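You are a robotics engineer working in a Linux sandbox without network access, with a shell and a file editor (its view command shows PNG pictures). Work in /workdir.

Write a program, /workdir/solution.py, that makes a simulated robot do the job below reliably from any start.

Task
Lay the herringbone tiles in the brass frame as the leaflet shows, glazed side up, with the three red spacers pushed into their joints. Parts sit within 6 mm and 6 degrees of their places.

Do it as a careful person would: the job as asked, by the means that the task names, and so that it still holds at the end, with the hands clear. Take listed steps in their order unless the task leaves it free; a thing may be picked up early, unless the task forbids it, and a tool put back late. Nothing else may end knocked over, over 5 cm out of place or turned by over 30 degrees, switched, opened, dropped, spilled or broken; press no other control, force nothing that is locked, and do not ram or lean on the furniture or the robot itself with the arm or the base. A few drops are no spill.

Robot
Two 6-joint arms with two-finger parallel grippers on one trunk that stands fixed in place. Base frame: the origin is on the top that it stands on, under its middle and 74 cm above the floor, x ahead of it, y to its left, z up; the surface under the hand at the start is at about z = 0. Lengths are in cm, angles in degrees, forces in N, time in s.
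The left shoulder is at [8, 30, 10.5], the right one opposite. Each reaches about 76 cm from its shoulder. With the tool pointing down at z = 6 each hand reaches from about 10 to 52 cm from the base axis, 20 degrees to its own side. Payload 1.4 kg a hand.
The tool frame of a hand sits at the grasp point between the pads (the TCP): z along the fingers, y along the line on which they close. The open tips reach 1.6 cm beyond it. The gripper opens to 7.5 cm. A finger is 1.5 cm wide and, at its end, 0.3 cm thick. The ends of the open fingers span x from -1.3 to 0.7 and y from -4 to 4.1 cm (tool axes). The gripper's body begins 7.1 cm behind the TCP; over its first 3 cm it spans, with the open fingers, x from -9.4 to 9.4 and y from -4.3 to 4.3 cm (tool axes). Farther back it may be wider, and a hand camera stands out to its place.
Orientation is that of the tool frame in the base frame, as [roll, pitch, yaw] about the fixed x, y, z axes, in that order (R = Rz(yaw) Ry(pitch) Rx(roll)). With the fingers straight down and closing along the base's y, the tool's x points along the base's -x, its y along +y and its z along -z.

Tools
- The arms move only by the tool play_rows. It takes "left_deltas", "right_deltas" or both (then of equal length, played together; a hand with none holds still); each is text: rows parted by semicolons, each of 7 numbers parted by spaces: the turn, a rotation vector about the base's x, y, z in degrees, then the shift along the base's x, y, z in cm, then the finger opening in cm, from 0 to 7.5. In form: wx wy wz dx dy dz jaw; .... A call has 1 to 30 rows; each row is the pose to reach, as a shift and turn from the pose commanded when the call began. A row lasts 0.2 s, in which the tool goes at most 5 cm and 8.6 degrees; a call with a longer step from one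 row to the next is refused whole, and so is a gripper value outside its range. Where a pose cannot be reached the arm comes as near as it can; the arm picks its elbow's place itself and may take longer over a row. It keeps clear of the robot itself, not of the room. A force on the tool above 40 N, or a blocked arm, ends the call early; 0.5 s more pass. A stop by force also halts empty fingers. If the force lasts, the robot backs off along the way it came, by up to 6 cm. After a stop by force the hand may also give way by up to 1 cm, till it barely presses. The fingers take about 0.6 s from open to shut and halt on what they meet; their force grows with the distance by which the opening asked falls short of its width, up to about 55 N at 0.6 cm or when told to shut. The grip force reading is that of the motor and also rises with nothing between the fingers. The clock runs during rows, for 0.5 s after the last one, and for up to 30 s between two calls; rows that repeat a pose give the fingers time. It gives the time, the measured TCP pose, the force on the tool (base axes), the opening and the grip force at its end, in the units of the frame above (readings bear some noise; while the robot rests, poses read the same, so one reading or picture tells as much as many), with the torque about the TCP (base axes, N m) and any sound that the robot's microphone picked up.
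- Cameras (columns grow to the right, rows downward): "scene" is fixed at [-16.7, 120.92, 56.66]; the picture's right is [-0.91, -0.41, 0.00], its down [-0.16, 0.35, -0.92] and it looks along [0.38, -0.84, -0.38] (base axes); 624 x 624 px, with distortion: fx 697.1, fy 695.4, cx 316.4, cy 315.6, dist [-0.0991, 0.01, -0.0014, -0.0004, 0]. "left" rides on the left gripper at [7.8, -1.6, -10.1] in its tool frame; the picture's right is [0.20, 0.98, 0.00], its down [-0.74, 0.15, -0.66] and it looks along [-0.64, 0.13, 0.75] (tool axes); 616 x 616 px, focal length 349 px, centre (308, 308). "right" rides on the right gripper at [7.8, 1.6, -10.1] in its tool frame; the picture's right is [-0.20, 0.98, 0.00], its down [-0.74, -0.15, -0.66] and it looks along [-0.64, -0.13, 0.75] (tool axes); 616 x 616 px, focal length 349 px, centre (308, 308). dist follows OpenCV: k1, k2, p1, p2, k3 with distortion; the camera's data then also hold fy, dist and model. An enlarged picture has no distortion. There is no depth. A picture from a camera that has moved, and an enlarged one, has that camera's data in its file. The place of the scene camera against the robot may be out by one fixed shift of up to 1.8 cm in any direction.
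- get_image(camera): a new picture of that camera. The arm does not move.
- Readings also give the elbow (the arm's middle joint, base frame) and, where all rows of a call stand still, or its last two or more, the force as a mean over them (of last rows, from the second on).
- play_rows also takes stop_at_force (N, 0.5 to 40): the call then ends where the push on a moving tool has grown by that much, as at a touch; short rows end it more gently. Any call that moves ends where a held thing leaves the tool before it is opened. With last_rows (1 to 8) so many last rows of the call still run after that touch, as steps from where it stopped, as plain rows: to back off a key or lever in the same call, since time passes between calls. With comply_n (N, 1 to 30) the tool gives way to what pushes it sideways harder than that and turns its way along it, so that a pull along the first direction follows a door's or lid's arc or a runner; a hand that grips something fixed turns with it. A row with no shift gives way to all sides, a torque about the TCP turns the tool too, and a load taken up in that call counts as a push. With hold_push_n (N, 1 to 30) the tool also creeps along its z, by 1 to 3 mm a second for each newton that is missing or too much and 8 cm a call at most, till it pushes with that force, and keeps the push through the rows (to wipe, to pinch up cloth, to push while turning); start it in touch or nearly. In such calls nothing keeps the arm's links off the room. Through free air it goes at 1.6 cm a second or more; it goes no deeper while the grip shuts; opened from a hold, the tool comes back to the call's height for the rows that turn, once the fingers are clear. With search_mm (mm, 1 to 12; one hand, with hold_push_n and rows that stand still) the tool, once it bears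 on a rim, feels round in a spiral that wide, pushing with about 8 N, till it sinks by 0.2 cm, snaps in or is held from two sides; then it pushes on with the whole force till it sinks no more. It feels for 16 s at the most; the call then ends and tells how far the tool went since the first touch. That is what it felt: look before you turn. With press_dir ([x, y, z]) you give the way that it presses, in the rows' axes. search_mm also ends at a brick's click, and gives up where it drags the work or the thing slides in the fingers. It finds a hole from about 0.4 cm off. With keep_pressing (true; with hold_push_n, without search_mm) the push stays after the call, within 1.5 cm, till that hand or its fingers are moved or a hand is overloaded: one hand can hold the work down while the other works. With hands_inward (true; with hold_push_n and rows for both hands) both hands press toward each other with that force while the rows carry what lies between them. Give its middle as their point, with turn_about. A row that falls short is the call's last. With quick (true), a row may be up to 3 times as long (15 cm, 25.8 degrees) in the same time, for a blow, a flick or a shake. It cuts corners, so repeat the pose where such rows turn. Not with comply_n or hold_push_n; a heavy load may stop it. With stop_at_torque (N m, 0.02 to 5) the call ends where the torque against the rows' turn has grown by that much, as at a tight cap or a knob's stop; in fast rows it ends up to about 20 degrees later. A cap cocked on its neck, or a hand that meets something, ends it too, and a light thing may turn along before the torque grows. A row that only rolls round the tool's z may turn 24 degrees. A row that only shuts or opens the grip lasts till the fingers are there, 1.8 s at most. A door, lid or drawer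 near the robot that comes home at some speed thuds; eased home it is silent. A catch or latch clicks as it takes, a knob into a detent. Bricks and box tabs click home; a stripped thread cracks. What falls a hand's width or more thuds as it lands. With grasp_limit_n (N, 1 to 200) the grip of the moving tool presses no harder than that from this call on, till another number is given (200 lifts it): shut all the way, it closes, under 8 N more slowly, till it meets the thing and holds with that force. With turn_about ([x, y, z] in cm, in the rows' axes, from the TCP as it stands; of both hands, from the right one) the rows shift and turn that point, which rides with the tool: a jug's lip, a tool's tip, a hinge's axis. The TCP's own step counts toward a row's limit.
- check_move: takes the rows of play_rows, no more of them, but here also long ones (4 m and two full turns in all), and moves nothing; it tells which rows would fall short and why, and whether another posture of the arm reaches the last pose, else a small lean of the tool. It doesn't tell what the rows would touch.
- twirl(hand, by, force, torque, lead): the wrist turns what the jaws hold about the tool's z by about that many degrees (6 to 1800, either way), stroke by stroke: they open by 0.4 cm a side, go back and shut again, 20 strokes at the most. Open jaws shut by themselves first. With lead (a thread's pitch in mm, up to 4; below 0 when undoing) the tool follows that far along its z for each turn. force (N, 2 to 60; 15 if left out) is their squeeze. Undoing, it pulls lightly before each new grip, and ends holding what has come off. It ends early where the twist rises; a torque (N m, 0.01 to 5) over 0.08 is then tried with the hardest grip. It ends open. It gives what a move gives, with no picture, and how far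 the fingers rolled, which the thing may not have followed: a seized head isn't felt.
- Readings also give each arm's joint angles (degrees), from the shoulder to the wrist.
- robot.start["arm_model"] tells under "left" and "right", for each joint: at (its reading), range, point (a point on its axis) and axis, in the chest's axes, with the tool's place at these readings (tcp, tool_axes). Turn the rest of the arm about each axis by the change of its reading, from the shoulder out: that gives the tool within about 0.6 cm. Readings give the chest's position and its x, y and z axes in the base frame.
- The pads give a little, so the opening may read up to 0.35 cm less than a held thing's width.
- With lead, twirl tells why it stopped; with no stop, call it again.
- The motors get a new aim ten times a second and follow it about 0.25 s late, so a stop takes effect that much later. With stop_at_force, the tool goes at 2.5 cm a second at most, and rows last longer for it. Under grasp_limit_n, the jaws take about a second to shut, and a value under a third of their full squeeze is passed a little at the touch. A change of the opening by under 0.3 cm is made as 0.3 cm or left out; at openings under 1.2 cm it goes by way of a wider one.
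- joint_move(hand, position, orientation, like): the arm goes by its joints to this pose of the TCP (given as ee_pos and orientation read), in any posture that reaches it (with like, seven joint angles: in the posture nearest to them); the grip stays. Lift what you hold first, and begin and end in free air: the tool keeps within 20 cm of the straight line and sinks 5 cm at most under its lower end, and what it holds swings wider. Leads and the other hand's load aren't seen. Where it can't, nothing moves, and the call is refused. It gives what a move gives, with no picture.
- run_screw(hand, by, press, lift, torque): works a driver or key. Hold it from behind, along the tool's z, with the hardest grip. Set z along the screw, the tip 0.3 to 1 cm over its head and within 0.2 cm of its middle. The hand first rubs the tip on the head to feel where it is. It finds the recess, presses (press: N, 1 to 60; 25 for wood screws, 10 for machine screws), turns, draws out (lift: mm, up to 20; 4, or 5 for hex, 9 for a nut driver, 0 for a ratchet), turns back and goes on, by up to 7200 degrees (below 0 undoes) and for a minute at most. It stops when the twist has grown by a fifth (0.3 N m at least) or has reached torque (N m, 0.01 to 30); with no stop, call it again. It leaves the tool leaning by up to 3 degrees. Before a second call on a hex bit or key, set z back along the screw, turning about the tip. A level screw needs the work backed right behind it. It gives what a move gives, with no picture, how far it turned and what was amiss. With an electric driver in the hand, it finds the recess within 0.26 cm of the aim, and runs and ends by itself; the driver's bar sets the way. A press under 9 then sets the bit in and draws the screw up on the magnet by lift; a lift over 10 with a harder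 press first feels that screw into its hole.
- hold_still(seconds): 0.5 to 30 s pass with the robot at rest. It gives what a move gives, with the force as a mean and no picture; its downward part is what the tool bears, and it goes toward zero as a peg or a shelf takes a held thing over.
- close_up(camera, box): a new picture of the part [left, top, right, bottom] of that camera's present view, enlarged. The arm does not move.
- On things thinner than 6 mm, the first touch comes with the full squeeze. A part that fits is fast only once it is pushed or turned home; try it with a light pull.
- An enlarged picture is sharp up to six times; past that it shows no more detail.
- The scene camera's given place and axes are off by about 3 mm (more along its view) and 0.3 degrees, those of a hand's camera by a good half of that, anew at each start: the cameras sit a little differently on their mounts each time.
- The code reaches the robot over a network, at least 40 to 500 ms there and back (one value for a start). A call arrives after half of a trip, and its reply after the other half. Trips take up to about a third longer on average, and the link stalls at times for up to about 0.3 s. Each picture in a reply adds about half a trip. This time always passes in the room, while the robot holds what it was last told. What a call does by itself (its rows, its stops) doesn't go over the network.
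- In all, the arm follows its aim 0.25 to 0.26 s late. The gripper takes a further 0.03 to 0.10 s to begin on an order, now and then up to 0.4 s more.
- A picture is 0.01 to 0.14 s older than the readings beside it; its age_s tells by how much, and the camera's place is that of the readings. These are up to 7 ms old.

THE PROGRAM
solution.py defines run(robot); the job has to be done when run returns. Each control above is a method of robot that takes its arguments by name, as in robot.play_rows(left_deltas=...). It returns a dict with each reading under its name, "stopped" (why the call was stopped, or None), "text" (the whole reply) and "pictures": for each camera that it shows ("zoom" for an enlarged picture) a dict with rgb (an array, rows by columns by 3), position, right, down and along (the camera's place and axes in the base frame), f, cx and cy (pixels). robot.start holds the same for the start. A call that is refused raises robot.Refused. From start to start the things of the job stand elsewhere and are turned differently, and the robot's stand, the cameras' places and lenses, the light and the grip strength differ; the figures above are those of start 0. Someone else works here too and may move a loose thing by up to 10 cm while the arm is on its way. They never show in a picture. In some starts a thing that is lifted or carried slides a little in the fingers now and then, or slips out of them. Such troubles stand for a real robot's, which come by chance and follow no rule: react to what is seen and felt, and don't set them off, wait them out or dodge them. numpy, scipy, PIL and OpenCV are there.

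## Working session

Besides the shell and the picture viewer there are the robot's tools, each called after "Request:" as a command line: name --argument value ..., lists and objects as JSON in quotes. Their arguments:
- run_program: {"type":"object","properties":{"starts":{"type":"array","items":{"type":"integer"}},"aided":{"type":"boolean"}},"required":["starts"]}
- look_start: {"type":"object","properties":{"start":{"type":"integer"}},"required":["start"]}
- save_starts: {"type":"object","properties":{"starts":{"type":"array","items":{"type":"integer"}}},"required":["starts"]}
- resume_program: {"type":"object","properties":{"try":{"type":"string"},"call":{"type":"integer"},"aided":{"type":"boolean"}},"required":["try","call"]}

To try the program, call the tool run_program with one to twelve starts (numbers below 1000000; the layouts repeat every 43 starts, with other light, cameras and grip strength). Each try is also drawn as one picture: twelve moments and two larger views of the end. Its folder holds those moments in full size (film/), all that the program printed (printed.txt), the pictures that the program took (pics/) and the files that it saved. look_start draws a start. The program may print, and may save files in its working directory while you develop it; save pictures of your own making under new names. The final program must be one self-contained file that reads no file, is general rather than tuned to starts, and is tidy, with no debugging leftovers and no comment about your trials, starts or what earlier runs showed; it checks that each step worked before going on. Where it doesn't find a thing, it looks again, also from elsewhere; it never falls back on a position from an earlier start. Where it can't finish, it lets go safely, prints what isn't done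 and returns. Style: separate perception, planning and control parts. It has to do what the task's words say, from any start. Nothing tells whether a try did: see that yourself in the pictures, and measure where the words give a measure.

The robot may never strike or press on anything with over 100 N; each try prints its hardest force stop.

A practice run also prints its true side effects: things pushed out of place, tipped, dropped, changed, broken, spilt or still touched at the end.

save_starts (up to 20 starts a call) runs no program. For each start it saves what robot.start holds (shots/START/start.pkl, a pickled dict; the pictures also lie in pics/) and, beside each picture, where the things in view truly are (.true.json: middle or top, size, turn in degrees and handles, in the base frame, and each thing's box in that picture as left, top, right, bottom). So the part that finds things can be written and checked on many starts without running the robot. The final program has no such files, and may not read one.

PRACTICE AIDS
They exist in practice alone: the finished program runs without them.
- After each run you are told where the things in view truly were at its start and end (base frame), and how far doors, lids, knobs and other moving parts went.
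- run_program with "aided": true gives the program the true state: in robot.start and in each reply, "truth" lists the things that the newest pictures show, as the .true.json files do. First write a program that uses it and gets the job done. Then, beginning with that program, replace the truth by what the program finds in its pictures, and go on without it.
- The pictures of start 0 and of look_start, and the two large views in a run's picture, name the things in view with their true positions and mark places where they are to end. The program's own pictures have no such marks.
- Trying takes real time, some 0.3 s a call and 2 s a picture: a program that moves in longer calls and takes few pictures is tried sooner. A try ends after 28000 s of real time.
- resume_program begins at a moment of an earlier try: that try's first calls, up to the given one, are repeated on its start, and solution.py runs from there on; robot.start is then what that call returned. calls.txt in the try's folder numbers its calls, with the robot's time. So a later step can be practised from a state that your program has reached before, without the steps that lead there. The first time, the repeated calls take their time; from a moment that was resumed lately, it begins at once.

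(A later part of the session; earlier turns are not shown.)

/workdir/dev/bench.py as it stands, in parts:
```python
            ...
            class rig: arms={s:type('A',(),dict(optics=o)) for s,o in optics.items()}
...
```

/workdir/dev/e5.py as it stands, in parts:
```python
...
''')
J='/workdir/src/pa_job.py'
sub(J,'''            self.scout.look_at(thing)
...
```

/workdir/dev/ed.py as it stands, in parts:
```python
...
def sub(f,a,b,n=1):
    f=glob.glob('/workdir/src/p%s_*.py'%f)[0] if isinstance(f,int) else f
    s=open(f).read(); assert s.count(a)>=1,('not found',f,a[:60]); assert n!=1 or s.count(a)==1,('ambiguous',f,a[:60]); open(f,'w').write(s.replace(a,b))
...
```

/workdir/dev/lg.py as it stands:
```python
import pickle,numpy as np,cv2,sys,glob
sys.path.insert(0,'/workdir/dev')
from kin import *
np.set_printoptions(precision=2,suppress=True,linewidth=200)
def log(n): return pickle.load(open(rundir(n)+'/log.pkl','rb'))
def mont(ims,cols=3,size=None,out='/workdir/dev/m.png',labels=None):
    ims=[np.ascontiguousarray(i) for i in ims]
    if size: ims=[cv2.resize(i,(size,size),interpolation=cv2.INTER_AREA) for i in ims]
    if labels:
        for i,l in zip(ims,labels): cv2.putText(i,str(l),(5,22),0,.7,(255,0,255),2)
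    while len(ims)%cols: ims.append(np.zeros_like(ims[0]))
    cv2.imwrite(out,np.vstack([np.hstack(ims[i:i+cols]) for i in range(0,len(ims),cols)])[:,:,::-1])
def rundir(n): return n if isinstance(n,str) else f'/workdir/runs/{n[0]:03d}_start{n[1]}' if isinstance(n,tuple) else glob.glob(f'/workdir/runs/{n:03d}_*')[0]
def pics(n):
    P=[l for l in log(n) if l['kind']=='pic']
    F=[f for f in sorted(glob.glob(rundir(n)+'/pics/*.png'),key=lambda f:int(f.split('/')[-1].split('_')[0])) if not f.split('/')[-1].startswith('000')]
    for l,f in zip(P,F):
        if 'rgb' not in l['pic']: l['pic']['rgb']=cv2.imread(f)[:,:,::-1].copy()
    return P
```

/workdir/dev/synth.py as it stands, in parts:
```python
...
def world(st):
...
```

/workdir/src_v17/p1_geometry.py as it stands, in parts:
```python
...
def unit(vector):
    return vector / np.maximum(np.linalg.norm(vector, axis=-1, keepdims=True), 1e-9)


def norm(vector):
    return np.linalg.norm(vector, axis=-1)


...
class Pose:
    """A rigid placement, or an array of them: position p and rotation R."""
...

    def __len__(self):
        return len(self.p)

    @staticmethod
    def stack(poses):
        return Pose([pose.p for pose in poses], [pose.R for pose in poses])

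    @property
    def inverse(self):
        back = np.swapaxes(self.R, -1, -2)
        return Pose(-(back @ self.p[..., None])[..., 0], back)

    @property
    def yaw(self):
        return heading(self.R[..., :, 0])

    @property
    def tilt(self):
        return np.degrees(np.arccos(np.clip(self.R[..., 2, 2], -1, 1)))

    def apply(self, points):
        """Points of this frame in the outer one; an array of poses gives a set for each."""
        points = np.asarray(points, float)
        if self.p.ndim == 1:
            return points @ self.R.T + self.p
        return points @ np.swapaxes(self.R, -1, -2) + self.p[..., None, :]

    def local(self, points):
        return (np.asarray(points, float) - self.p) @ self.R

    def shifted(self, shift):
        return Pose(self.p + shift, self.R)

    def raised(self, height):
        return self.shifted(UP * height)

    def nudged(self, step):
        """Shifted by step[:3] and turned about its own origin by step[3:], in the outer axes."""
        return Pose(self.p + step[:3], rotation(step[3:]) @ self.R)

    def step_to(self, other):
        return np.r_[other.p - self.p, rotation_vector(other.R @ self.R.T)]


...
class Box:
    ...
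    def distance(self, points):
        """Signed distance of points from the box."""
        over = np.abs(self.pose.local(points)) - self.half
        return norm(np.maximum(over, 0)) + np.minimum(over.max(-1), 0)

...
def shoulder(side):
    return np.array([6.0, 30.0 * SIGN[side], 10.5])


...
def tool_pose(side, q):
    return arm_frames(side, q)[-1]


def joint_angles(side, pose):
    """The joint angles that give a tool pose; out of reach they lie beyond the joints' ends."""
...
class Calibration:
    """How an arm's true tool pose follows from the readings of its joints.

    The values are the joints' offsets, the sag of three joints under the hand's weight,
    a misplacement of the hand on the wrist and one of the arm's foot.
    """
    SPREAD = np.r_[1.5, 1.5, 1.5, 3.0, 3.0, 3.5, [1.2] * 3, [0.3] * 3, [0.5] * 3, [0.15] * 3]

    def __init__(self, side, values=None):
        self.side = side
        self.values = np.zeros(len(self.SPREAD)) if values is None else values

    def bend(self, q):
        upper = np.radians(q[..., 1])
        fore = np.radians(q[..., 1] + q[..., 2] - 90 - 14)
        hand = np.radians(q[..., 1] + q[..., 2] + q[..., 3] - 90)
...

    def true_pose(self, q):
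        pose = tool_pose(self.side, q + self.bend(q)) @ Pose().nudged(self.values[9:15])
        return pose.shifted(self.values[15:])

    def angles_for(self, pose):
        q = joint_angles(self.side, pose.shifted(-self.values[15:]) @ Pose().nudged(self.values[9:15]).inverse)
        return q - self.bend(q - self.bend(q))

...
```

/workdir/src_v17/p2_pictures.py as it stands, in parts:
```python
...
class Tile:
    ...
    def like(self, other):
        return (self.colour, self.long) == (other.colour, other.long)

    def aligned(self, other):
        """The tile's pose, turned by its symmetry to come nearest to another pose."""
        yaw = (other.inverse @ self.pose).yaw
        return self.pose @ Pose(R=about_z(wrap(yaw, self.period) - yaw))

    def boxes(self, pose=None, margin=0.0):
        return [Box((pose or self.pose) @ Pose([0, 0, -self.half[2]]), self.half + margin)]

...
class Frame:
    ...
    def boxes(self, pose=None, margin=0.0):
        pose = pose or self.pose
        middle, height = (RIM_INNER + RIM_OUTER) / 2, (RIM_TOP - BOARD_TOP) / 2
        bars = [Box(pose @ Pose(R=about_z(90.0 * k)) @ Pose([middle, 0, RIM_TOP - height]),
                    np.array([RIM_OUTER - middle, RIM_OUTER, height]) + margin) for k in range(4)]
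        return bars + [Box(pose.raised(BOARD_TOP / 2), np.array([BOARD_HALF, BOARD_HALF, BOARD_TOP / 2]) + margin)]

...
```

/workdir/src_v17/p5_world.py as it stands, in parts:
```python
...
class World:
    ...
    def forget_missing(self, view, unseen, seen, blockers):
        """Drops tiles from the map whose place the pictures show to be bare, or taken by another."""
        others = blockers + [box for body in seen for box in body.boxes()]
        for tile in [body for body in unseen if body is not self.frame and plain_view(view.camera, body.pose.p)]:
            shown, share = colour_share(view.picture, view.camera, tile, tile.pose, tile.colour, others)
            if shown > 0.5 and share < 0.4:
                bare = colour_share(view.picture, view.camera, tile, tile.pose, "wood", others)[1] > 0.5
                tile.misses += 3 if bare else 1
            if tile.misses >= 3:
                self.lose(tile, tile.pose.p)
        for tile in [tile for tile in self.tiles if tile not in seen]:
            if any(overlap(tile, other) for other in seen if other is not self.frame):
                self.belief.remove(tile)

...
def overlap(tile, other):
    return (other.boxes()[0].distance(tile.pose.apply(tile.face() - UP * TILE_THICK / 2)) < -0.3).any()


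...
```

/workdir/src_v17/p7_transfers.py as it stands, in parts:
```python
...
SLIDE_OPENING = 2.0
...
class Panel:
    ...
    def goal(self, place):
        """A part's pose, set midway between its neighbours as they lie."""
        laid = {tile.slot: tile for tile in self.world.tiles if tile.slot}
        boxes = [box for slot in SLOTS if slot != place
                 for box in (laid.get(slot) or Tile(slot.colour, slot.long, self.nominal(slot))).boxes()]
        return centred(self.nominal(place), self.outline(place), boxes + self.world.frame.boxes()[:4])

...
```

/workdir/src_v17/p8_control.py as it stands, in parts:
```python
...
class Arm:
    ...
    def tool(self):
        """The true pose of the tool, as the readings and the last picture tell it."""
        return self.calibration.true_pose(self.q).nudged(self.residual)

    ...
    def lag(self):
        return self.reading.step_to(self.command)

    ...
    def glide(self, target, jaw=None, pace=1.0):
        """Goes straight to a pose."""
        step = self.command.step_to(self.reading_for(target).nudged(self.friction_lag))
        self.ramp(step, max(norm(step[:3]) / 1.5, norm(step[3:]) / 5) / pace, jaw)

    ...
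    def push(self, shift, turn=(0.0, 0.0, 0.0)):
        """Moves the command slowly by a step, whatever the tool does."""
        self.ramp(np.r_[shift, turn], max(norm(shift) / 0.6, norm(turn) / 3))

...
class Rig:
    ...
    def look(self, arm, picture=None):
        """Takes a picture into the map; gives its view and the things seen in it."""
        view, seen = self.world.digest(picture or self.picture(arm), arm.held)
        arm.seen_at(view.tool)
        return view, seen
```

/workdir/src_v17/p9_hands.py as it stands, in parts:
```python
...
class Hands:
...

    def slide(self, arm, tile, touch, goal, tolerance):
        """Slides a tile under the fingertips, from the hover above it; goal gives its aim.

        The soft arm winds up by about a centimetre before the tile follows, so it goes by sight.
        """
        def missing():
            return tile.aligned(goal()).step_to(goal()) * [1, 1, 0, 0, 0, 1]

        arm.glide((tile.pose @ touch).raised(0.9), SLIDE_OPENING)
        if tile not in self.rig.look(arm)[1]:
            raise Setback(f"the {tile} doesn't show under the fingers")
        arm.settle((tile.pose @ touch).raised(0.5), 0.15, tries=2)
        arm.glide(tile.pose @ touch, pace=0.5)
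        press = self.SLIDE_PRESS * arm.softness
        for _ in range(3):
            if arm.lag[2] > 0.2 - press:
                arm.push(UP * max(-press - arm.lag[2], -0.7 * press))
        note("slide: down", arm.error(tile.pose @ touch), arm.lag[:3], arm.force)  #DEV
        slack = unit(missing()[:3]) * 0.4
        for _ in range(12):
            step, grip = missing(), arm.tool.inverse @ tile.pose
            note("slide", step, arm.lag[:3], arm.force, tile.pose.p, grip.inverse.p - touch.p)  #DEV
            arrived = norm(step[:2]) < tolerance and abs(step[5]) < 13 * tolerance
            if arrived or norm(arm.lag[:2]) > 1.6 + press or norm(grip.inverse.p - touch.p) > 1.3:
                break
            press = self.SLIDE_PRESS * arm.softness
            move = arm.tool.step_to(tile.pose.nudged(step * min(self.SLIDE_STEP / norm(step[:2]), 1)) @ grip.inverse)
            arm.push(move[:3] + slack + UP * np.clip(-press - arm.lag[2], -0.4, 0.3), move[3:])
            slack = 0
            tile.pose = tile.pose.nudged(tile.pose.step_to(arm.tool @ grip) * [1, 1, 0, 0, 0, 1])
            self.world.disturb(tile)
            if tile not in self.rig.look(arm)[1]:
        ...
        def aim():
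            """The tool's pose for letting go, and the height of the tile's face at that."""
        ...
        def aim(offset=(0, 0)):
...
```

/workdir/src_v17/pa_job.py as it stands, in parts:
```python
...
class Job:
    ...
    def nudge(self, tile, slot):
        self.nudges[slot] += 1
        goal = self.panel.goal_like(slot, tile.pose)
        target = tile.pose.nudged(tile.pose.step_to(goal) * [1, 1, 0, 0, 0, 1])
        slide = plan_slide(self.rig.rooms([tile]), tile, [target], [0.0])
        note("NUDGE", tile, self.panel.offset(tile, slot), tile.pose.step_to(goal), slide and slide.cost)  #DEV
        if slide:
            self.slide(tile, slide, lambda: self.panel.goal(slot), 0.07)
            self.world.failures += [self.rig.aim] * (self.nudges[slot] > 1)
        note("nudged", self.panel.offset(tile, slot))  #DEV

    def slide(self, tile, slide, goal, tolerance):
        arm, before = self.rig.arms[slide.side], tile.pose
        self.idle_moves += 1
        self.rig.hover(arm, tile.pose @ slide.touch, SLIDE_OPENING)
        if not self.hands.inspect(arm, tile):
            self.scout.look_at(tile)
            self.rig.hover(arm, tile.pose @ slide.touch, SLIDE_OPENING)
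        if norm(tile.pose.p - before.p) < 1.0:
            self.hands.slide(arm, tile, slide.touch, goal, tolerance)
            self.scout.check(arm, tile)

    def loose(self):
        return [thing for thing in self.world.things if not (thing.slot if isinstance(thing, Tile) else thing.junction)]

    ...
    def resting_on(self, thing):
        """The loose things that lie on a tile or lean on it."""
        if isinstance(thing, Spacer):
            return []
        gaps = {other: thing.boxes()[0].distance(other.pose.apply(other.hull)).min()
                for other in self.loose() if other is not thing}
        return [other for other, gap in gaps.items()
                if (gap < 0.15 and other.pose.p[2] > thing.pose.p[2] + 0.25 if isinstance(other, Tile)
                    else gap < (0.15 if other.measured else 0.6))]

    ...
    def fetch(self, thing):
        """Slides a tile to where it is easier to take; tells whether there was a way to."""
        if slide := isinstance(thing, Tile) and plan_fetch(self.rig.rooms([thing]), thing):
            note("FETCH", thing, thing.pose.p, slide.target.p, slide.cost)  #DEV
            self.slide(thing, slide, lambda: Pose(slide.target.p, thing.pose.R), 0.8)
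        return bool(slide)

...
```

```bash
cd /workdir/dev; cat > e1.py <<'EOF'
from ed import *
J='/workdir/src/pa_job.py'
sub(1,'''    a misplacement of the hand on the wrist and one of the arm's foot.
    """
    SPREAD = np.r_[1.5, 1.5, 1.5, 3.0, 3.0, 3.5, [1.2] * 3, [0.3] * 3, [0.5] * 3, [0.15] * 3]
''','''    a misplacement of the hand on the wrist, and a shift and a tilt of the arm's foot.
    """
    SPREAD = np.r_[1.5, 1.5, 1.5, 3.0, 3.0, 3.5, [1.2] * 3, [0.3] * 3, [0.5] * 3, [0.2] * 3, 0.8, 1.2]
''')
sub(1,'''    def true_pose(self, q):
        pose = tool_pose(self.side, q + self.bend(q)) @ Pose().nudged(self.values[9:15])
        return pose.shifted(self.values[15:])

    def angles_for(self, pose):
        q = joint_angles(self.side, pose.shifted(-self.values[15:]) @ Pose().nudged(self.values[9:15]).inverse)
''','''    @property
    def hand(self):
        return Pose().nudged(self.values[9:15])

    @property
    def foot(self):
        place = Pose(shoulder(self.side) * [1, 1, 0])
        return place.nudged(np.r_[self.values[15:], 0]) @ place.inverse

    def true_pose(self, q):
        return self.foot @ tool_pose(self.side, q + self.bend(q)) @ self.hand

    def angles_for(self, pose):
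        q = joint_angles(self.side, self.foot.inverse @ pose @ self.hand.inverse)
''')
sub(5,'''            if any(overlap(tile, other) for other in seen if other is not self.frame):
''','''            if any(overlap(tile, other) or (tile.like(other) and norm(tile.pose.p - other.pose.p) < 1.0)
                   for other in seen if other is not self.frame):
''')
sub(9,'''    def slide(self, arm, tile, touch, goal, tolerance):
        """Slides a tile under the fingertips, from the hover above it; goal gives its aim.

        The soft arm winds up by about a centimetre before the tile follows, so it goes by sight.
        """
        def missing():
            return tile.aligned(goal()).step_to(goal()) * [1, 1, 0, 0, 0, 1]

        arm.glide((tile.pose @ touch).raised(0.9), SLIDE_OPENING)
        if tile not in self.rig.look(arm)[1]:
''','''    def slide(self, arm, tile, touch, goal, fine):
        """Slides a tile under the fingertips, from the hover above it; goal gives its aim.

        The soft arm winds up by about a centimetre before the tile follows, so a fine slide goes
        by sight. A coarse one also goes on where the view is too flat to make the tile out.
        """
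        def missing():
            return tile.aligned(goal()).step_to(goal()) * [1, 1, 0, 0, 0, 1]

        def followed():
            return tile in self.rig.look(arm)[1] or (not fine and tile in self.world.things)

        tolerance = 0.07 if fine else 0.8
        arm.glide((tile.pose @ touch).raised(0.9), SLIDE_OPENING)
        if not followed():
''')
sub(9,'''        slack = unit(missing()[:3]) * 0.4
        for _ in range(12):
            step, grip = missing(), arm.tool.inverse @ tile.pose
''','''        slack, first_touch = unit(missing()[:3]) * 0.4, (tile.pose.inverse @ arm.tool).p
        for _ in range(12):
            step, grip = missing(), arm.tool.inverse @ tile.pose
''')
sub(9,"norm(grip.inverse.p - touch.p) > 1.3:","norm(grip.inverse.p - first_touch) > 1.3:")
sub(9,'''            if tile not in self.rig.look(arm)[1]:
                break
        arm.push(-arm.lag[:3] * [0.8''','''            if not followed():
                break
        arm.push(-arm.lag[:3] * [0.8''')
sub(J,"lambda: self.panel.goal(slot), 0.07)","lambda: self.panel.goal(slot), fine=True)")
sub(J,"def slide(self, tile, slide, goal, tolerance):","def slide(self, tile, slide, goal, fine):")
sub(J,"slide.touch, goal, tolerance)","slide.touch, goal, fine)")
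sub(J,"thing.pose.R), 0.8)","thing.pose.R), fine=False)")
sub(J,'''        gaps = {other: thing.boxes()[0].distance(other.pose.apply(other.hull)).min()
                for other in self.loose() if other is not thing}
''','''        column = Box(thing.pose @ Pose([0, 0, 0.5]), thing.half + [0, 0, 1.05])
        gaps = {other: column.distance(other.pose.apply(other.hull)).min() for other in self.loose() if other is not thing}
''')
EOF
python e1.py && ./build.sh dev && cat t30.py | head -5; sed -n '/^class Box/,/^def /p' ../src/p1_geometry.py; cat fx.py
```

```text
"""t30.py run start step call: map boxes over the picture of a call (after replaying from step)"""
from rp import *
import sys
ims=[]
for spec in sys.argv[1:]:
class Box:
    def __init__(self, pose, half):
        self.pose, self.half = pose, np.array(half, float)

    @property
    def corners(self):
        return self.pose.apply(grid([-1, 1], [-1, 1], [-1, 1]) * self.half)

    def distance(self, points):
        """Signed distance of points from the box."""
        over = np.abs(self.pose.local(points)) - self.half
        return norm(np.maximum(over, 0)) + np.minimum(over.max(-1), 0)

    def crossing(self, eye, points):
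        """The share of the way from the eye to each point at which the box is met, or infinity."""
        start = self.pose.local(eye)
        ray = self.pose.local(points) - start
        ray = np.where(np.abs(ray) < 1e-9, 1e-9, ray)
        a, b = (-self.half - start) / ray, (self.half - start) / ray
        enter, leave = np.minimum(a, b).max(-1), np.maximum(a, b).min(-1)
        return np.where((enter < leave) & (leave > 0), enter, np.inf)

    def hides(self, eye, points):
        """Which points lie behind the box as seen from the eye."""
        return self.crossing(eye, points) < 1


def heights(boxes, places):
"""fx.py run,start ...: survey replay; fixtures against the truth"""
from rp import *
from bench import true_frame
from truth import things
import time, resource
def truth_of(r,st):
    g={}
    for a in [r.start]+[l[2] for l in r.log]:
        for x in a.get('truth',[]): g.setdefault(x['name'],x)
    for x in things(st%43): g.setdefault(x['name'],x)
    return g
def errors(w,r,st):
    g=truth_of(r,st); F=true_frame(r); G=w.frame.pose@F.inverse; out=[]
    for name,B,T in (('leaflet',LEAFLET_BOXES,lambda l:flat_pose(*l['centre'][:2],0,l['yaw']+90)@Pose([-9.65,0,0])),('thinset carton',CARTON_BOXES,lambda c:flat_pose(*c['centre'][:2],0,8)@Pose([-5.5,0,0])),('rack',RACK_BOXES,lambda _:F@Pose([13.8,25.6,0]))):
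        b=[b for b in w.fixtures if np.allclose(b.half,B[0].half)]
        if not b: out.append(name[:4]+' MISSING'); continue
        if name not in g and name!='rack': out.append(name[:4]+' no truth'); continue
        out.append('%s %s'%(name[:4],Pose().step_to((G@T(g.get(name))).inverse@b[0].pose@B[0].pose.inverse)[[0,1,5]].round(1)))
    return ' '.join(out)
if __name__=='__main__':
  for spec in sys.argv[1:]:
    run,st=map(int,spec.split(','))
    sol._LOG.clear(); r=Replay((run,st)); job=Job(r); t0=time.process_time(); job.scout.survey(); w=job.world
    print(st,'cpu %.0f'%(time.process_time()-t0),'rss',resource.getrusage(0).ru_maxrss//1024,errors(w,r,st),flush=True)
```

Request:
run_program --starts '[10,42,12,14,15,20]' --aided true

```text
start 10: the program ran to its end; ended at 1058 s after 873 calls; force stops 0; side effects: none; picture: runs/020_start10/film.png
truly, at the start (base frame, cm): long teal tile middle [21.8, 40.5, 0.6], turned 9.0 degrees; long teal tile middle [35.8, 32.4, 0.6], turned 175.0 degrees; long teal tile middle [42.3, 57.6, 0.6], turned -50.0 degrees; square teal tile middle [12.2, 13.5, 0.6], turned -95.0 degrees; square teal tile middle [63.6, 42.6, 0.6], turned -8.0 degrees; long white tile middle [31.0, -5.1, 0.6], turned 81.0 degrees; long white tile middle [21.4, -16.5, 0.6], turned -3.0 degrees; long white tile middle [41.8, -2.4, 0.6], turned -3.0 degrees; square white tile middle [10.1, 1.3, 0.6], turned 85.0 degrees; square white tile middle [31.5, -22.8, 0.6], turned 15.0 degrees; red tile spacer middle [38.4, 15.2, 2.7], turned -27.0 degrees; red tile spacer middle [37.4, 55.9, 1.4], turned 111.0 degrees; red tile spacer middle [34.3, 38.9, 1.2], turned 145.0 degrees; toe kick clip middle [5.1, 100.0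, 1.2], turned -90.0 degrees
truly, at the end (base frame, cm): long teal tile middle [32.5, 15.2, 1.8], turned -88.0 degrees; long teal tile middle [37.6, 9.9, 1.8], turned 89.0 degrees; long teal tile middle [27.3, 19.9, 1.8], turned -90.0 degrees; square teal tile middle [42.8, 22.6, 1.8], turned -90.0 degrees; square teal tile middle [42.5, 7.3, 1.8], turned -90.0 degrees; long white tile middle [40.2, 17.6, 1.8], turned 180.0 degrees; long white tile middle [30.0, 7.3, 1.8], turned 1.0 degrees; long white tile middle [35.1, 22.6, 1.8], turned 0.0 degrees; square white tile middle [27.5, 12.4, 1.8], turned 91.0 degrees; square white tile middle [42.8, 12.3, 1.8], turned 180.0 degrees; red tile spacer middle [30.2, 9.9, 3.0], turned 3.0 degrees; red tile spacer middle [35.1, 15.1, 3.0], turned -89.0 degrees; red tile spacer middle [40.3, 20.1, 3.0], turned 0.0 degrees
Done: the ten tiles are laid and the three spacers are in their joints.
calls 873 pictures 218 cpu 89 setbacks 3 nudges 1

start 42: the program ran to its end; ended at 1484 s after 1233 calls; force stops 2, the hardest at 72 N; side effects: none; picture: runs/020_start42/film.png
truly, at the start (base frame, cm): long teal tile middle [17.0, -23.6, 0.6], turned 83.0 degrees; long teal tile middle [35.2, 6.7, 0.6], turned 87.0 degrees; long teal tile middle [9.5, -9.3, 0.6], turned 169.0 degrees; square teal tile middle [63.8, -7.1, 0.6], turned -128.0 degrees; square teal tile middle [62.0, 2.2, 0.6], turned -175.0 degrees; long white tile middle [33.8, -43.6, 0.6], turned 129.0 degrees; long white tile middle [4.9, -46.3, 0.6], turned -30.0 degrees; long white tile middle [27.9, -55.8, 0.6], turned 79.0 degrees; square white tile middle [45.3, -41.1, 0.6], turned -123.0 degrees; square white tile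 middle [17.9, -71.9, 0.6], turned -105.0 degrees; red tile spacer middle [41.1, -24.7, 2.7], turned -119.0 degrees; red tile spacer middle [29.0, 2.0, 1.4], turned 176.0 degrees; red tile spacer middle [38.9, 11.3, 1.2], turned -94.0 degrees; leaflet middle [65.3, -38.1, 13.3], turned -91.0 degrees; thinset carton middle [67.0, 21.0, 7.0], turned -82.0 degrees; toe kick clip middle [14.6, 59.9, 1.2], turned -84.0 degrees
truly, at the end (base frame, cm): long teal tile middle [37.5, -30.0, 1.8], turned 90.0 degrees; long teal tile middle [27.3, -19.9, 1.8], turned 90.0 degrees; long teal tile middle [32.4, -25.1, 1.8], turned 90.0 degrees; square teal tile middle [42.7, -17.3, 1.8], turned -180.0 degrees; square teal tile middle [42.5, -32.6, 1.8], turned -91.0 degrees; long white tile middle [40.2, -22.4, 1.8], turned 180.0 degrees; long white tile middle [29.9, -32.7, 1.8], turned 0.0 degrees; long white tile middle [35.1, -17.3, 1.8], turned -179.0 degrees; square white tile middle [42.5, -27.5, 1.8], turned -89.0 degrees; square white tile middle [27.2, -27.5, 1.8], turned -90.0 degrees; red tile spacer middle [35.0, -24.9, 3.0], turned -92.0 degrees; red tile spacer middle [29.9, -30.2, 3.0], turned 0.0 degrees; red tile spacer middle [40.2, -19.9, 3.0], turned 0.0 degrees; toe kick clip middle [14.6, 59.9, 1.2], turned -84.0 degrees; toe kick clip middle [5.1, 60.0, 1.2], turned -90.0 degrees
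Done: the ten tiles are laid and the three spacers are in their joints.
calls 1233 pictures 360 cpu 125 setbacks 15 nudges 3

start 12: the program ran to its end; ended at 1315 s after 958 calls; force stops 0; side effects: none; picture: runs/020_start12/film.png
truly, at the start (base frame, cm): long teal tile middle [17.6, 17.3, 0.6], turned -129.0 degrees; long teal tile middle [34.5, 29.7, 0.6], turned 165.0 degrees; long teal tile middle [20.8, 28.6, 0.6], turned 20.0 degrees; square teal tile middle [35.8, 20.4, 0.6], turned 158.0 degrees; square teal tile middle [64.6, 20.8, 0.6], turned -156.0 degrees; long white tile middle [29.9, -25.5, 0.6], turned 32.0 degrees; long white tile middle [41.0, -43.4, 0.6], turned -152.0 degrees; long white tile middle [27.4, -44.8, 0.6], turned -153.0 degrees; square white tile middle [41.4, -27.8, 0.6], turned -146.0 degrees; square white tile middle [15.9, -14.7, 0.6], turned 78.0 degrees; red tile spacer middle [27.9, 13.5, 1.4], turned -3.0 degrees; red tile spacer middle [44.3, 26.2, 1.2], turned 82.0 degrees; red tile spacer middle [31.4, 41.9, 1.2], turned -155.0 degrees; thinset carton middle [67.0, 41.0, 7.0], turned -82.0 degrees; leaflet middle [63.1, -6.5, 13.3], turned -87.0 degrees
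truly, at the end (base frame, cm): long teal tile middle [37.9, -10.0, 1.8], turned -91.0 degrees; long teal tile middle [32.7, -4.8, 1.8], turned 95.0 degrees; long teal tile middle [27.5, 0.0, 1.8], turned -90.0 degrees; square teal tile middle [42.7, 2.6, 1.8], turned 89.0 degrees; square teal tile middle [42.7, -12.6, 1.8], turned -1.0 degrees; long white tile middle [40.3, -2.4, 1.8], turned 0.0 degrees; long white tile middle [30.0, -12.7, 1.8], turned -180.0 degrees; long white tile middle [35.0, 2.7, 1.8], turned -180.0 degrees; square white tile middle [42.8, -7.5, 1.8], turned -180.0 degrees; square white tile middle [27.5, -7.6, 1.8], turned 2.0 degrees; red tile spacer middle [40.1, 0.1, 3.0], turned 0.0 degrees; red tile spacer middle [30.5, -10.1, 3.0], turned 0.0 degrees; red tile spacer middle [35.2, -5.0, 3.0], turned -85.0 degrees
Done: the ten tiles are laid and the three spacers are in their joints.
calls 958 pictures 271 cpu 128 setbacks 4 nudges 4

start 14: the program ran to its end; ended at 556 s after 372 calls; force stops 0; side effects: none; picture: runs/020_start14/film.png
truly, at the start (base frame, cm): long teal tile middle [8.2, 10.9, 0.6], turned -93.0 degrees; long teal tile middle [39.2, 46.5, 0.6], turned -6.0 degrees; long teal tile middle [15.2, 34.1, 0.6], turned 100.0 degrees; square teal tile middle [59.8, 25.8, 0.6], turned -120.0 degrees; square teal tile middle [36.5, 26.1, 0.6], turned 86.0 degrees; long white tile middle [25.6, -10.9, 0.6], turned 173.0 degrees; long white tile middle [24.9, -28.3, 0.6], turned 15.0 degrees; long white tile middle [34.4, -39.7, 0.6], turned -142.0 degrees; square white tile middle [45.1, -22.4, 0.6], turned -134.0 degrees; square white tile middle [46.3, -30.7, 0.6], turned 175.0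 degrees; red tile spacer middle [41.2, 34.9, 1.4], turned -149.0 degrees; red tile spacer middle [48.1, 19.1, 1.4], turned 13.0 degrees; red tile spacer middle [39.1, 39.9, 1.2], turned 135.0 degrees; leaflet middle [63.1, -8.4, 13.3], turned -84.0 degrees; thinset carton middle [67.0, 51.0, 7.0], turned -82.0 degrees
truly, at the end (base frame, cm): long teal tile middle [10.0, 8.4, 0.6], turned -94.0 degrees; long teal tile middle [37.6, -0.1, 1.8], turned -89.0 degrees; long teal tile middle [15.2, 34.1, 0.6], turned 100.0 degrees; square teal tile middle [42.8, -2.5, 1.8], turned -180.0 degrees; square teal tile middle [42.5, 12.5, 1.8], turned 90.0 degrees; long white tile middle [25.6, -10.9, 0.6], turned 173.0 degrees; long white tile middle [34.9, 12.5, 1.8], turned -180.0 degrees; long white tile middle [40.2, 7.5, 1.8], turned 179.0 degrees; square white tile middle [46.3, -30.7, 0.6], turned 175.0 degrees; red tile spacer middle [48.1, 19.1, 1.4], turned 13.0 degrees
Not done: the teal tile at row 2.5, column 2.0; the white tile at row 3.0, column 3.5; the teal tile at row 3.5, column 1.0; the white tile at row 3.5, column 2.5; the spacer at row 1, column 1; the spacer at row 2, column 2; the spacer at row 3, column 3. Last trouble: no clear way for the right arm.
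calls 372 pictures 98 cpu 83 setbacks 46 nudges 1

start 15: the program ran to its end; ended at 1095 s after 625 calls; force stops 0; side effects: none; picture: runs/020_start15/film.png
truly, at the start (base frame, cm): long teal tile middle [1.0, 11.8, 0.6], turned -18.0 degrees; long teal tile middle [19.8, 32.6, 0.6], turned -46.0 degrees; long teal tile middle [-4.5, 21.5, 0.6], turned -172.0 degrees; square teal tile middle [18.4, 20.9, 0.6], turned -145.0 degrees; square teal tile middle [15.7, 43.8, 0.6], turned -179.0 degrees; long white tile middle [-0.6, -16.2, 0.6], turned -107.0 degrees; long white tile middle [13.7, -17.6, 0.6], turned -9.0 degrees; long white tile middle [24.0, -42.3, 0.6], turned -150.0 degrees; square white tile middle [27.1, -30.9, 0.6], turned 36.0 degrees; square white tile middle [30.9, -16.5, 0.6], turned 52.0 degrees; red tile spacer middle [40.4, 31.6, 1.4], turned -5.0 degrees; red tile spacer middle [13.2, 4.1, 2.7], turned 176.0 degrees; red tile spacer middle [24.3, 1.0, 2.7], turned -45.0 degrees; thinset carton middle [52.0, 46.0, 7.0], turned -82.0 degrees; leaflet middle [49.1, 0.3, 13.3], turned -94.0 degrees
truly, at the end (base frame, cm): long teal tile middle [1.0, 11.8, 0.6], turned -18.0 degrees; long teal tile middle [22.6, -5.0, 1.8], turned -90.0 degrees; long teal tile middle [-4.5, 21.5, 0.6], turned -172.0 degrees; square teal tile middle [27.6, 7.5, 1.8], turned 180.0 degrees; long white tile middle [-0.6, -16.2, 0.6], turned -107.0 degrees; long white tile middle [25.2, 2.7, 1.8], turned -1.0 degrees; long white tile middle [19.9, 7.7, 1.8], turned 1.0 degrees; square white tile middle [12.4, -2.4, 1.8], turned 180.0 degrees; red tile spacer middle [40.4, 31.6, 1.4], turned -5.0 degrees; red tile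 spacer middle [32.0, 45.2, 1.4], turned -58.0 degrees; thinset carton middle [52.0, 46.0, 7.0], turned -82.0 degrees
Not done: the teal tile at row 2.5, column 2.0; the white tile at row 3.0, column 3.5; the teal tile at row 3.5, column 1.0; the spacer at row 1, column 1; the spacer at row 2, column 2; the spacer at row 3, column 3. Last trouble: there is no way to take the long teal tile.
calls 625 pictures 147 cpu 271 setbacks 46 nudges 0

start 20: the program ran to its end; ended at 1032 s after 737 calls; force stops 0; side effects: none; picture: runs/020_start20/film.png
truly, at the start (base frame, cm): long teal tile middle [31.3, 14.6, 0.6], turned 86.0 degrees; long teal tile middle [15.1, 17.6, 0.6], turned -5.0 degrees; long teal tile middle [27.3, 36.5, 0.6], turned -4.0 degrees; square teal tile middle [48.7, 33.8, 0.6], turned 170.0 degrees; square teal tile middle [25.8, 25.8, 0.6], turned 115.0 degrees; long white tile middle [14.0, -18.5, 0.6], turned -42.0 degrees; long white tile middle [38.2, -31.2, 0.6], turned -167.0 degrees; long white tile middle [24.0, -36.0, 0.6], turned 72.0 degrees; square white tile middle [15.8, -35.9, 0.6], turned 7.0 degrees; square white tile middle [45.0, -22.6, 0.6], turned 78.0 degrees; red tile spacer middle [28.8, 8.6, 1.7], turned -6.0 degrees; red tile spacer middle [52.8, 41.5, 1.2], turned -113.0 degrees; red tile spacer middle [37.0, 29.1, 1.2], turned 94.0 degrees; thinset carton middle [67.0, 41.0, 7.0], turned -82.0 degrees; leaflet middle [63.7, -10.7, 13.3], turned -93.0 degrees
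truly, at the end (base frame, cm): long teal tile middle [27.4, 0.0, 1.8], turned 89.0 degrees; long teal tile middle [32.5, -5.0, 1.8], turned -90.0 degrees; long teal tile middle [37.5, -10.3, 1.8], turned -90.0 degrees; square teal tile middle [42.5, -12.5, 1.8], turned 90.0 degrees; square teal tile middle [42.7, 2.6, 1.8], turned 180.0 degrees; long white tile middle [30.0, -12.6, 1.8], turned 1.0 degrees; long white tile middle [34.9, 2.6, 1.8], turned -180.0 degrees; long white tile middle [40.1, -2.5, 1.8], turned 0.0 degrees; square white tile middle [27.4, -7.4, 1.8], turned 90.0 degrees; square white tile middle [42.7, -7.5, 1.8], turned 90.0 degrees; red tile spacer middle [40.0, 0.1, 3.0], turned 0.0 degrees; red tile spacer middle [30.0, -10.1, 3.0], turned -2.0 degrees; red tile spacer middle [35.0, -5.2, 3.0], turned -90.0 degrees; toe kick clip middle [14.6, 79.9, 1.2], turned -84.0 degrees
Done: the ten tiles are laid and the three spacers are in their joints.
calls 737 pictures 203 cpu 87 setbacks 3 nudges 4
```

```bash
cd /workdir/dev; OMP_NUM_THREADS=1 python score.py 20; grep -a -E "SETBACK|FETCH|NUDGE|nudged|PLACED|STAGED|PUT|search" ../runs/020_start42/notes.txt | cut -c1-200
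```

```text
020_start10 t=1058 calls 873 pics 218 nudges 1 staged 4 fetch 1 search 1 pecks 5
    OK   tiles 10 (max 0.21 cm 2.0 deg) spacers 3 (max 0.30 cm 3.0 deg tilt 0 z [3. 3. 3.])
      [45 p21] the spacer doesn't show where it was
      [83 p30] the spacer doesn't show where it was
      [453 p108] the left arm stopped (stopped in row 4 (left hand): the held thing left the tool; the commanded pose is now the measured one)
020_start12 t=1315 calls 958 pics 271 nudges 4 staged 3 fetch 1 search 2 pecks 3
    FAIL tiles 10 (max 0.36 cm 5.0 deg) spacers 2 (max 0.60 cm 5.0 deg tilt 0 z [3. 3. 3.])
      [755 p203] the fingers met something on their way down to the spacer
      [782 p213] the spacer couldn't be approached
      [909 p250] the long teal tile doesn't show where it was
      [940 p262] the long teal tile doesn't show where it was
020_start14 t=556 calls 372 pics 98 nudges 1 staged 0 fetch 2 search 0 pecks 0
    FAIL tiles 6 (max 15.45 cm 7.0 deg) spacers 0 (max 26.46 cm 13.0 deg tilt 9 z [1.4 1.4 1.4])
      [223 p64] the spacer doesn't show where it was
      [333 p87] no clear way for the right arm
      [334 p87] no clear way for the right arm
      [334 p87] no clear way for the right arm
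      [334 p87] no clear way for the right arm
      [334 p87] no clear way for the right arm
      [334 p87] no clear way for the right arm
      [334 p87] no clear way for the right arm
      [334 p87] no clear way for the right arm
      [334 p87] no clear way for the right arm
      ... 46 in all
020_start15 t=1095 calls 625 pics 147 nudges 0 staged 2 fetch 0 search 12 pecks 0
    FAIL tiles 7 (max 14.60 cm 72.0 deg) spacers 0 (max 33.95 cm 12.0 deg tilt 47 z [1.4 1.4 1.4])
      [356 p89] the long teal tile doesn't show where it was
      [368 p92] there is no way to take the long teal tile
      [372 p93] there is no way to take the long teal tile
      [376 p94] there is no way to take the long white tile
      [380 p95] there is no way to take the long white tile
      [384 p96] there is no way to take the long white tile
      [390 p97] there is no way to take the long teal tile
      [394 p98] there is no way to take the long teal tile
      [398 p99] there is no way to take the long teal tile
      [452 p109] there is no way to take the long teal tile
      ... 46 in all
020_start20 t=1032 calls 737 pics 203 nudges 4 staged 3 fetch 0 search 2 pecks 3
    OK   tiles 10 (max 0.21 cm 1.0 deg) spacers 3 (max 0.20 cm 2.0 deg tilt 0 z [3. 3. 3.])
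      [86 p29] the right arm stopped (stopped in row 7 (right hand): the held thing left the tool; the commanded pose is now the measured one)
      [136 p46] the square teal tile doesn't show where it was
      [262 p79] the right arm stopped (stopped in row 4 (right hand): the held thing left the tool; the commanded pose is now the measured one)
020_start42 t=1484 calls 1233 pics 360 nudges 3 staged 3 fetch 17 search 0 pecks 4
    OK   tiles 10 (max 0.16 cm 1.0 deg) spacers 3 (max 0.10 cm 2.0 deg tilt 0 z [3. 3. 3.])
      [106 p39] the square teal tile doesn't show where it was
      [154 p53] the square teal tile doesn't show where it was
      [186 p63] the square teal tile doesn't show where it was
      [218 p73] the square teal tile doesn't show where it was
      [250 p83] the square teal tile doesn't show where it was
      [281 p93] the square teal tile doesn't show where it was
      [287 p94] the square teal tile doesn't show where it was
      [291 p95] the square teal tile doesn't show where it was
      [321 p105] the square teal tile doesn't show where it was
      [323 p105] the left arm stopped (stopped in row 8 (left hand): the force on the tool passed its limit at 72 N (the readings are from after the stop); 
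      ... 15 in all
[67 p28] STAGED spacer [ 16.   -59.74   0.76] 0.48
[67 p28] FETCH square teal tile [61.1   4.02  1.1 ] [55.6  13.54  1.1 ] -6.093499561573363
[106 p39] SETBACK the square teal tile doesn't show where it was
[107 p39] FETCH square teal tile [63.27 -5.43  1.1 ] [52.94 -9.19  1.1 ] -3.1895064000502646
[124 p43] FETCH square teal tile [63.91 -6.41  1.1 ] [ 53.58 -10.17   1.1 ] -7.219100721069735
[154 p53] SETBACK the square teal tile doesn't show where it was
[154 p53] FETCH square teal tile [61.47  3.77  1.1 ] [55.97 13.29  1.1 ] -5.468737640436358
[186 p63] SETBACK the square teal tile doesn't show where it was
[186 p63] FETCH square teal tile [64.03 -6.09  1.1 ] [53.69 -9.86  1.1 ] -6.835314469669706
[218 p73] SETBACK the square teal tile doesn't show where it was
[218 p73] FETCH square teal tile [61.76  3.6   1.1 ] [56.26 13.13  1.1 ] -5.473979106170481
[250 p83] SETBACK the square teal tile doesn't show where it was
[250 p83] FETCH square teal tile [64.33 -5.97  1.1 ] [54.   -9.73  1.1 ] -5.700101854671809
[281 p93] SETBACK the square teal tile doesn't show where it was
[281 p93] FETCH square teal tile [61.98  3.5   1.1 ] [56.48 13.03  1.1 ] -5.810857744350204
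[287 p94] SETBACK the square teal tile doesn't show where it was
[288 p94] FETCH square teal tile [63.14  3.    2.83] [54.71 10.07  2.83] -7.520147083676429
[291 p95] SETBACK the square teal tile doesn't show where it was
[291 p95] FETCH square teal tile [62.    3.47  1.1 ] [56.5  12.99  1.1 ] -5.6643250998352315
[321 p105] SETBACK the square teal tile doesn't show where it was
[321 p105] FETCH square teal tile [63.61  2.87  1.1 ] [55.19  9.94  1.1 ] -6.500104536149008
[323 p105] SETBACK the left arm stopped (stopped in row 8 (left hand): the force on the tool passed its limit at 72 N (the readings are from after the stop); the commanded pose is now the measured one
[324 p105] FETCH square teal tile [63.61  2.87  1.1 ] [55.19  9.94  1.1 ] -4.994993314924169
[330 p106] SETBACK the square teal tile doesn't show where it was
[330 p106] FETCH square teal tile [62.53  3.28  1.1 ] [56.4   8.42  1.1 ] -4.983779420438198
[359 p114] SETBACK the square teal tile doesn't show where it was
[359 p114] FETCH square teal tile [64.83 -5.79  1.1 ] [54.49 -9.55  1.1 ] -5.152982570615223
[435 p133] PLACED square teal tile [ 0.04  0.05  0.01 -0.05 -0.09 -0.29]
[465 p140] PLACED square white tile [-0.02 -0.11  0.01 -0.05 -0.07  0.24]
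[465 p140] FETCH square teal tile [62.94  3.04  1.1 ] [54.52 10.11  1.1 ] -4.09888867449741
[481 p144] FETCH square teal tile [63.56  4.28  1.1 ] [55.13 11.36  1.1 ] -7.287896826050669
[512 p154] SETBACK the square teal tile doesn't show where it was
[512 p154] FETCH square teal tile [64.33  4.06  1.1 ] [55.91 11.13  1.1 ] -4.71919774438416
[563 p166] STAGED square teal tile [16.02 -0.    1.1 ] 0.01
[606 p175] PLACED square teal tile [ 0.03 -0.08  0.   -0.05 -0.06 -1.03]
[643 p184] PLACED long white tile [ 0.14  0.04  0.01 -0.05 -0.08  0.49]
[676 p191] PLACED long teal tile [ 0.07  0.14  0.   -0.08  0.04 -0.16]
[676 p191] NUDGE square teal tile [ 0.12 -0.14 -0.   -0.05 -0.08 -1.88] [-0.19  0.06  0.    0.05  0.08  2.07] 0.4666666666666667
[715 p206] nudged [-0.1   0.    0.   -0.03 -0.09 -1.2 ]
[715 p206] NUDGE square white tile [ 0.15 -0.07  0.02 -0.03 -0.12  2.14] [-0.19  0.07 -0.02  0.02  0.12 -2.21] 0.4666666666666667
[751 p221] nudged [-0.06  0.03  0.   -0.05 -0.1   1.14]
[779 p227] PLACED long white tile [ 0.13  0.06  0.   -0.06 -0.1   0.68]
[817 p236] PLACED long teal tile [-0.1   0.09  0.01 -0.1   0.01 -0.13]
[861 p246] PLACED long white tile [-0.07 -0.04  0.01 -0.02 -0.14 -0.08]
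[907 p264] SETBACK the spacer couldn't be approached
[947 p280] SETBACK the spacer couldn't be approached
[973 p286] STAGED spacer [11.73 -2.93  0.8 ] 30.8
[1004 p293] PLACED long teal tile [-0.04  0.1   0.   -0.14  0.   -0.19]
[1046 p302] PLACED square white tile [-0.15 -0.03  0.   -0.   -0.13 -0.06]
[1085 p312] PLACED spacer [ 0.02 -0.04 -0.04 -0.34 -0.62 -0.25]
[1085 p312] NUDGE long white tile [ 0.02 -0.02  0.05  0.06 -0.19  0.44] [-0.08  0.06 -0.05 -0.06  0.19 -0.36] 0.5519717583904223
[1110 p321] nudged [ 0.08  0.04  0.01  0.01 -0.15  0.36]
[1173 p339] PLACED spacer [-0.03  0.12  0.01 -0.   -0.77 -2.31]
[1215 p351] PLACED spacer [-0.12  0.09 -0.05  0.01 -0.81 -0.83]
```

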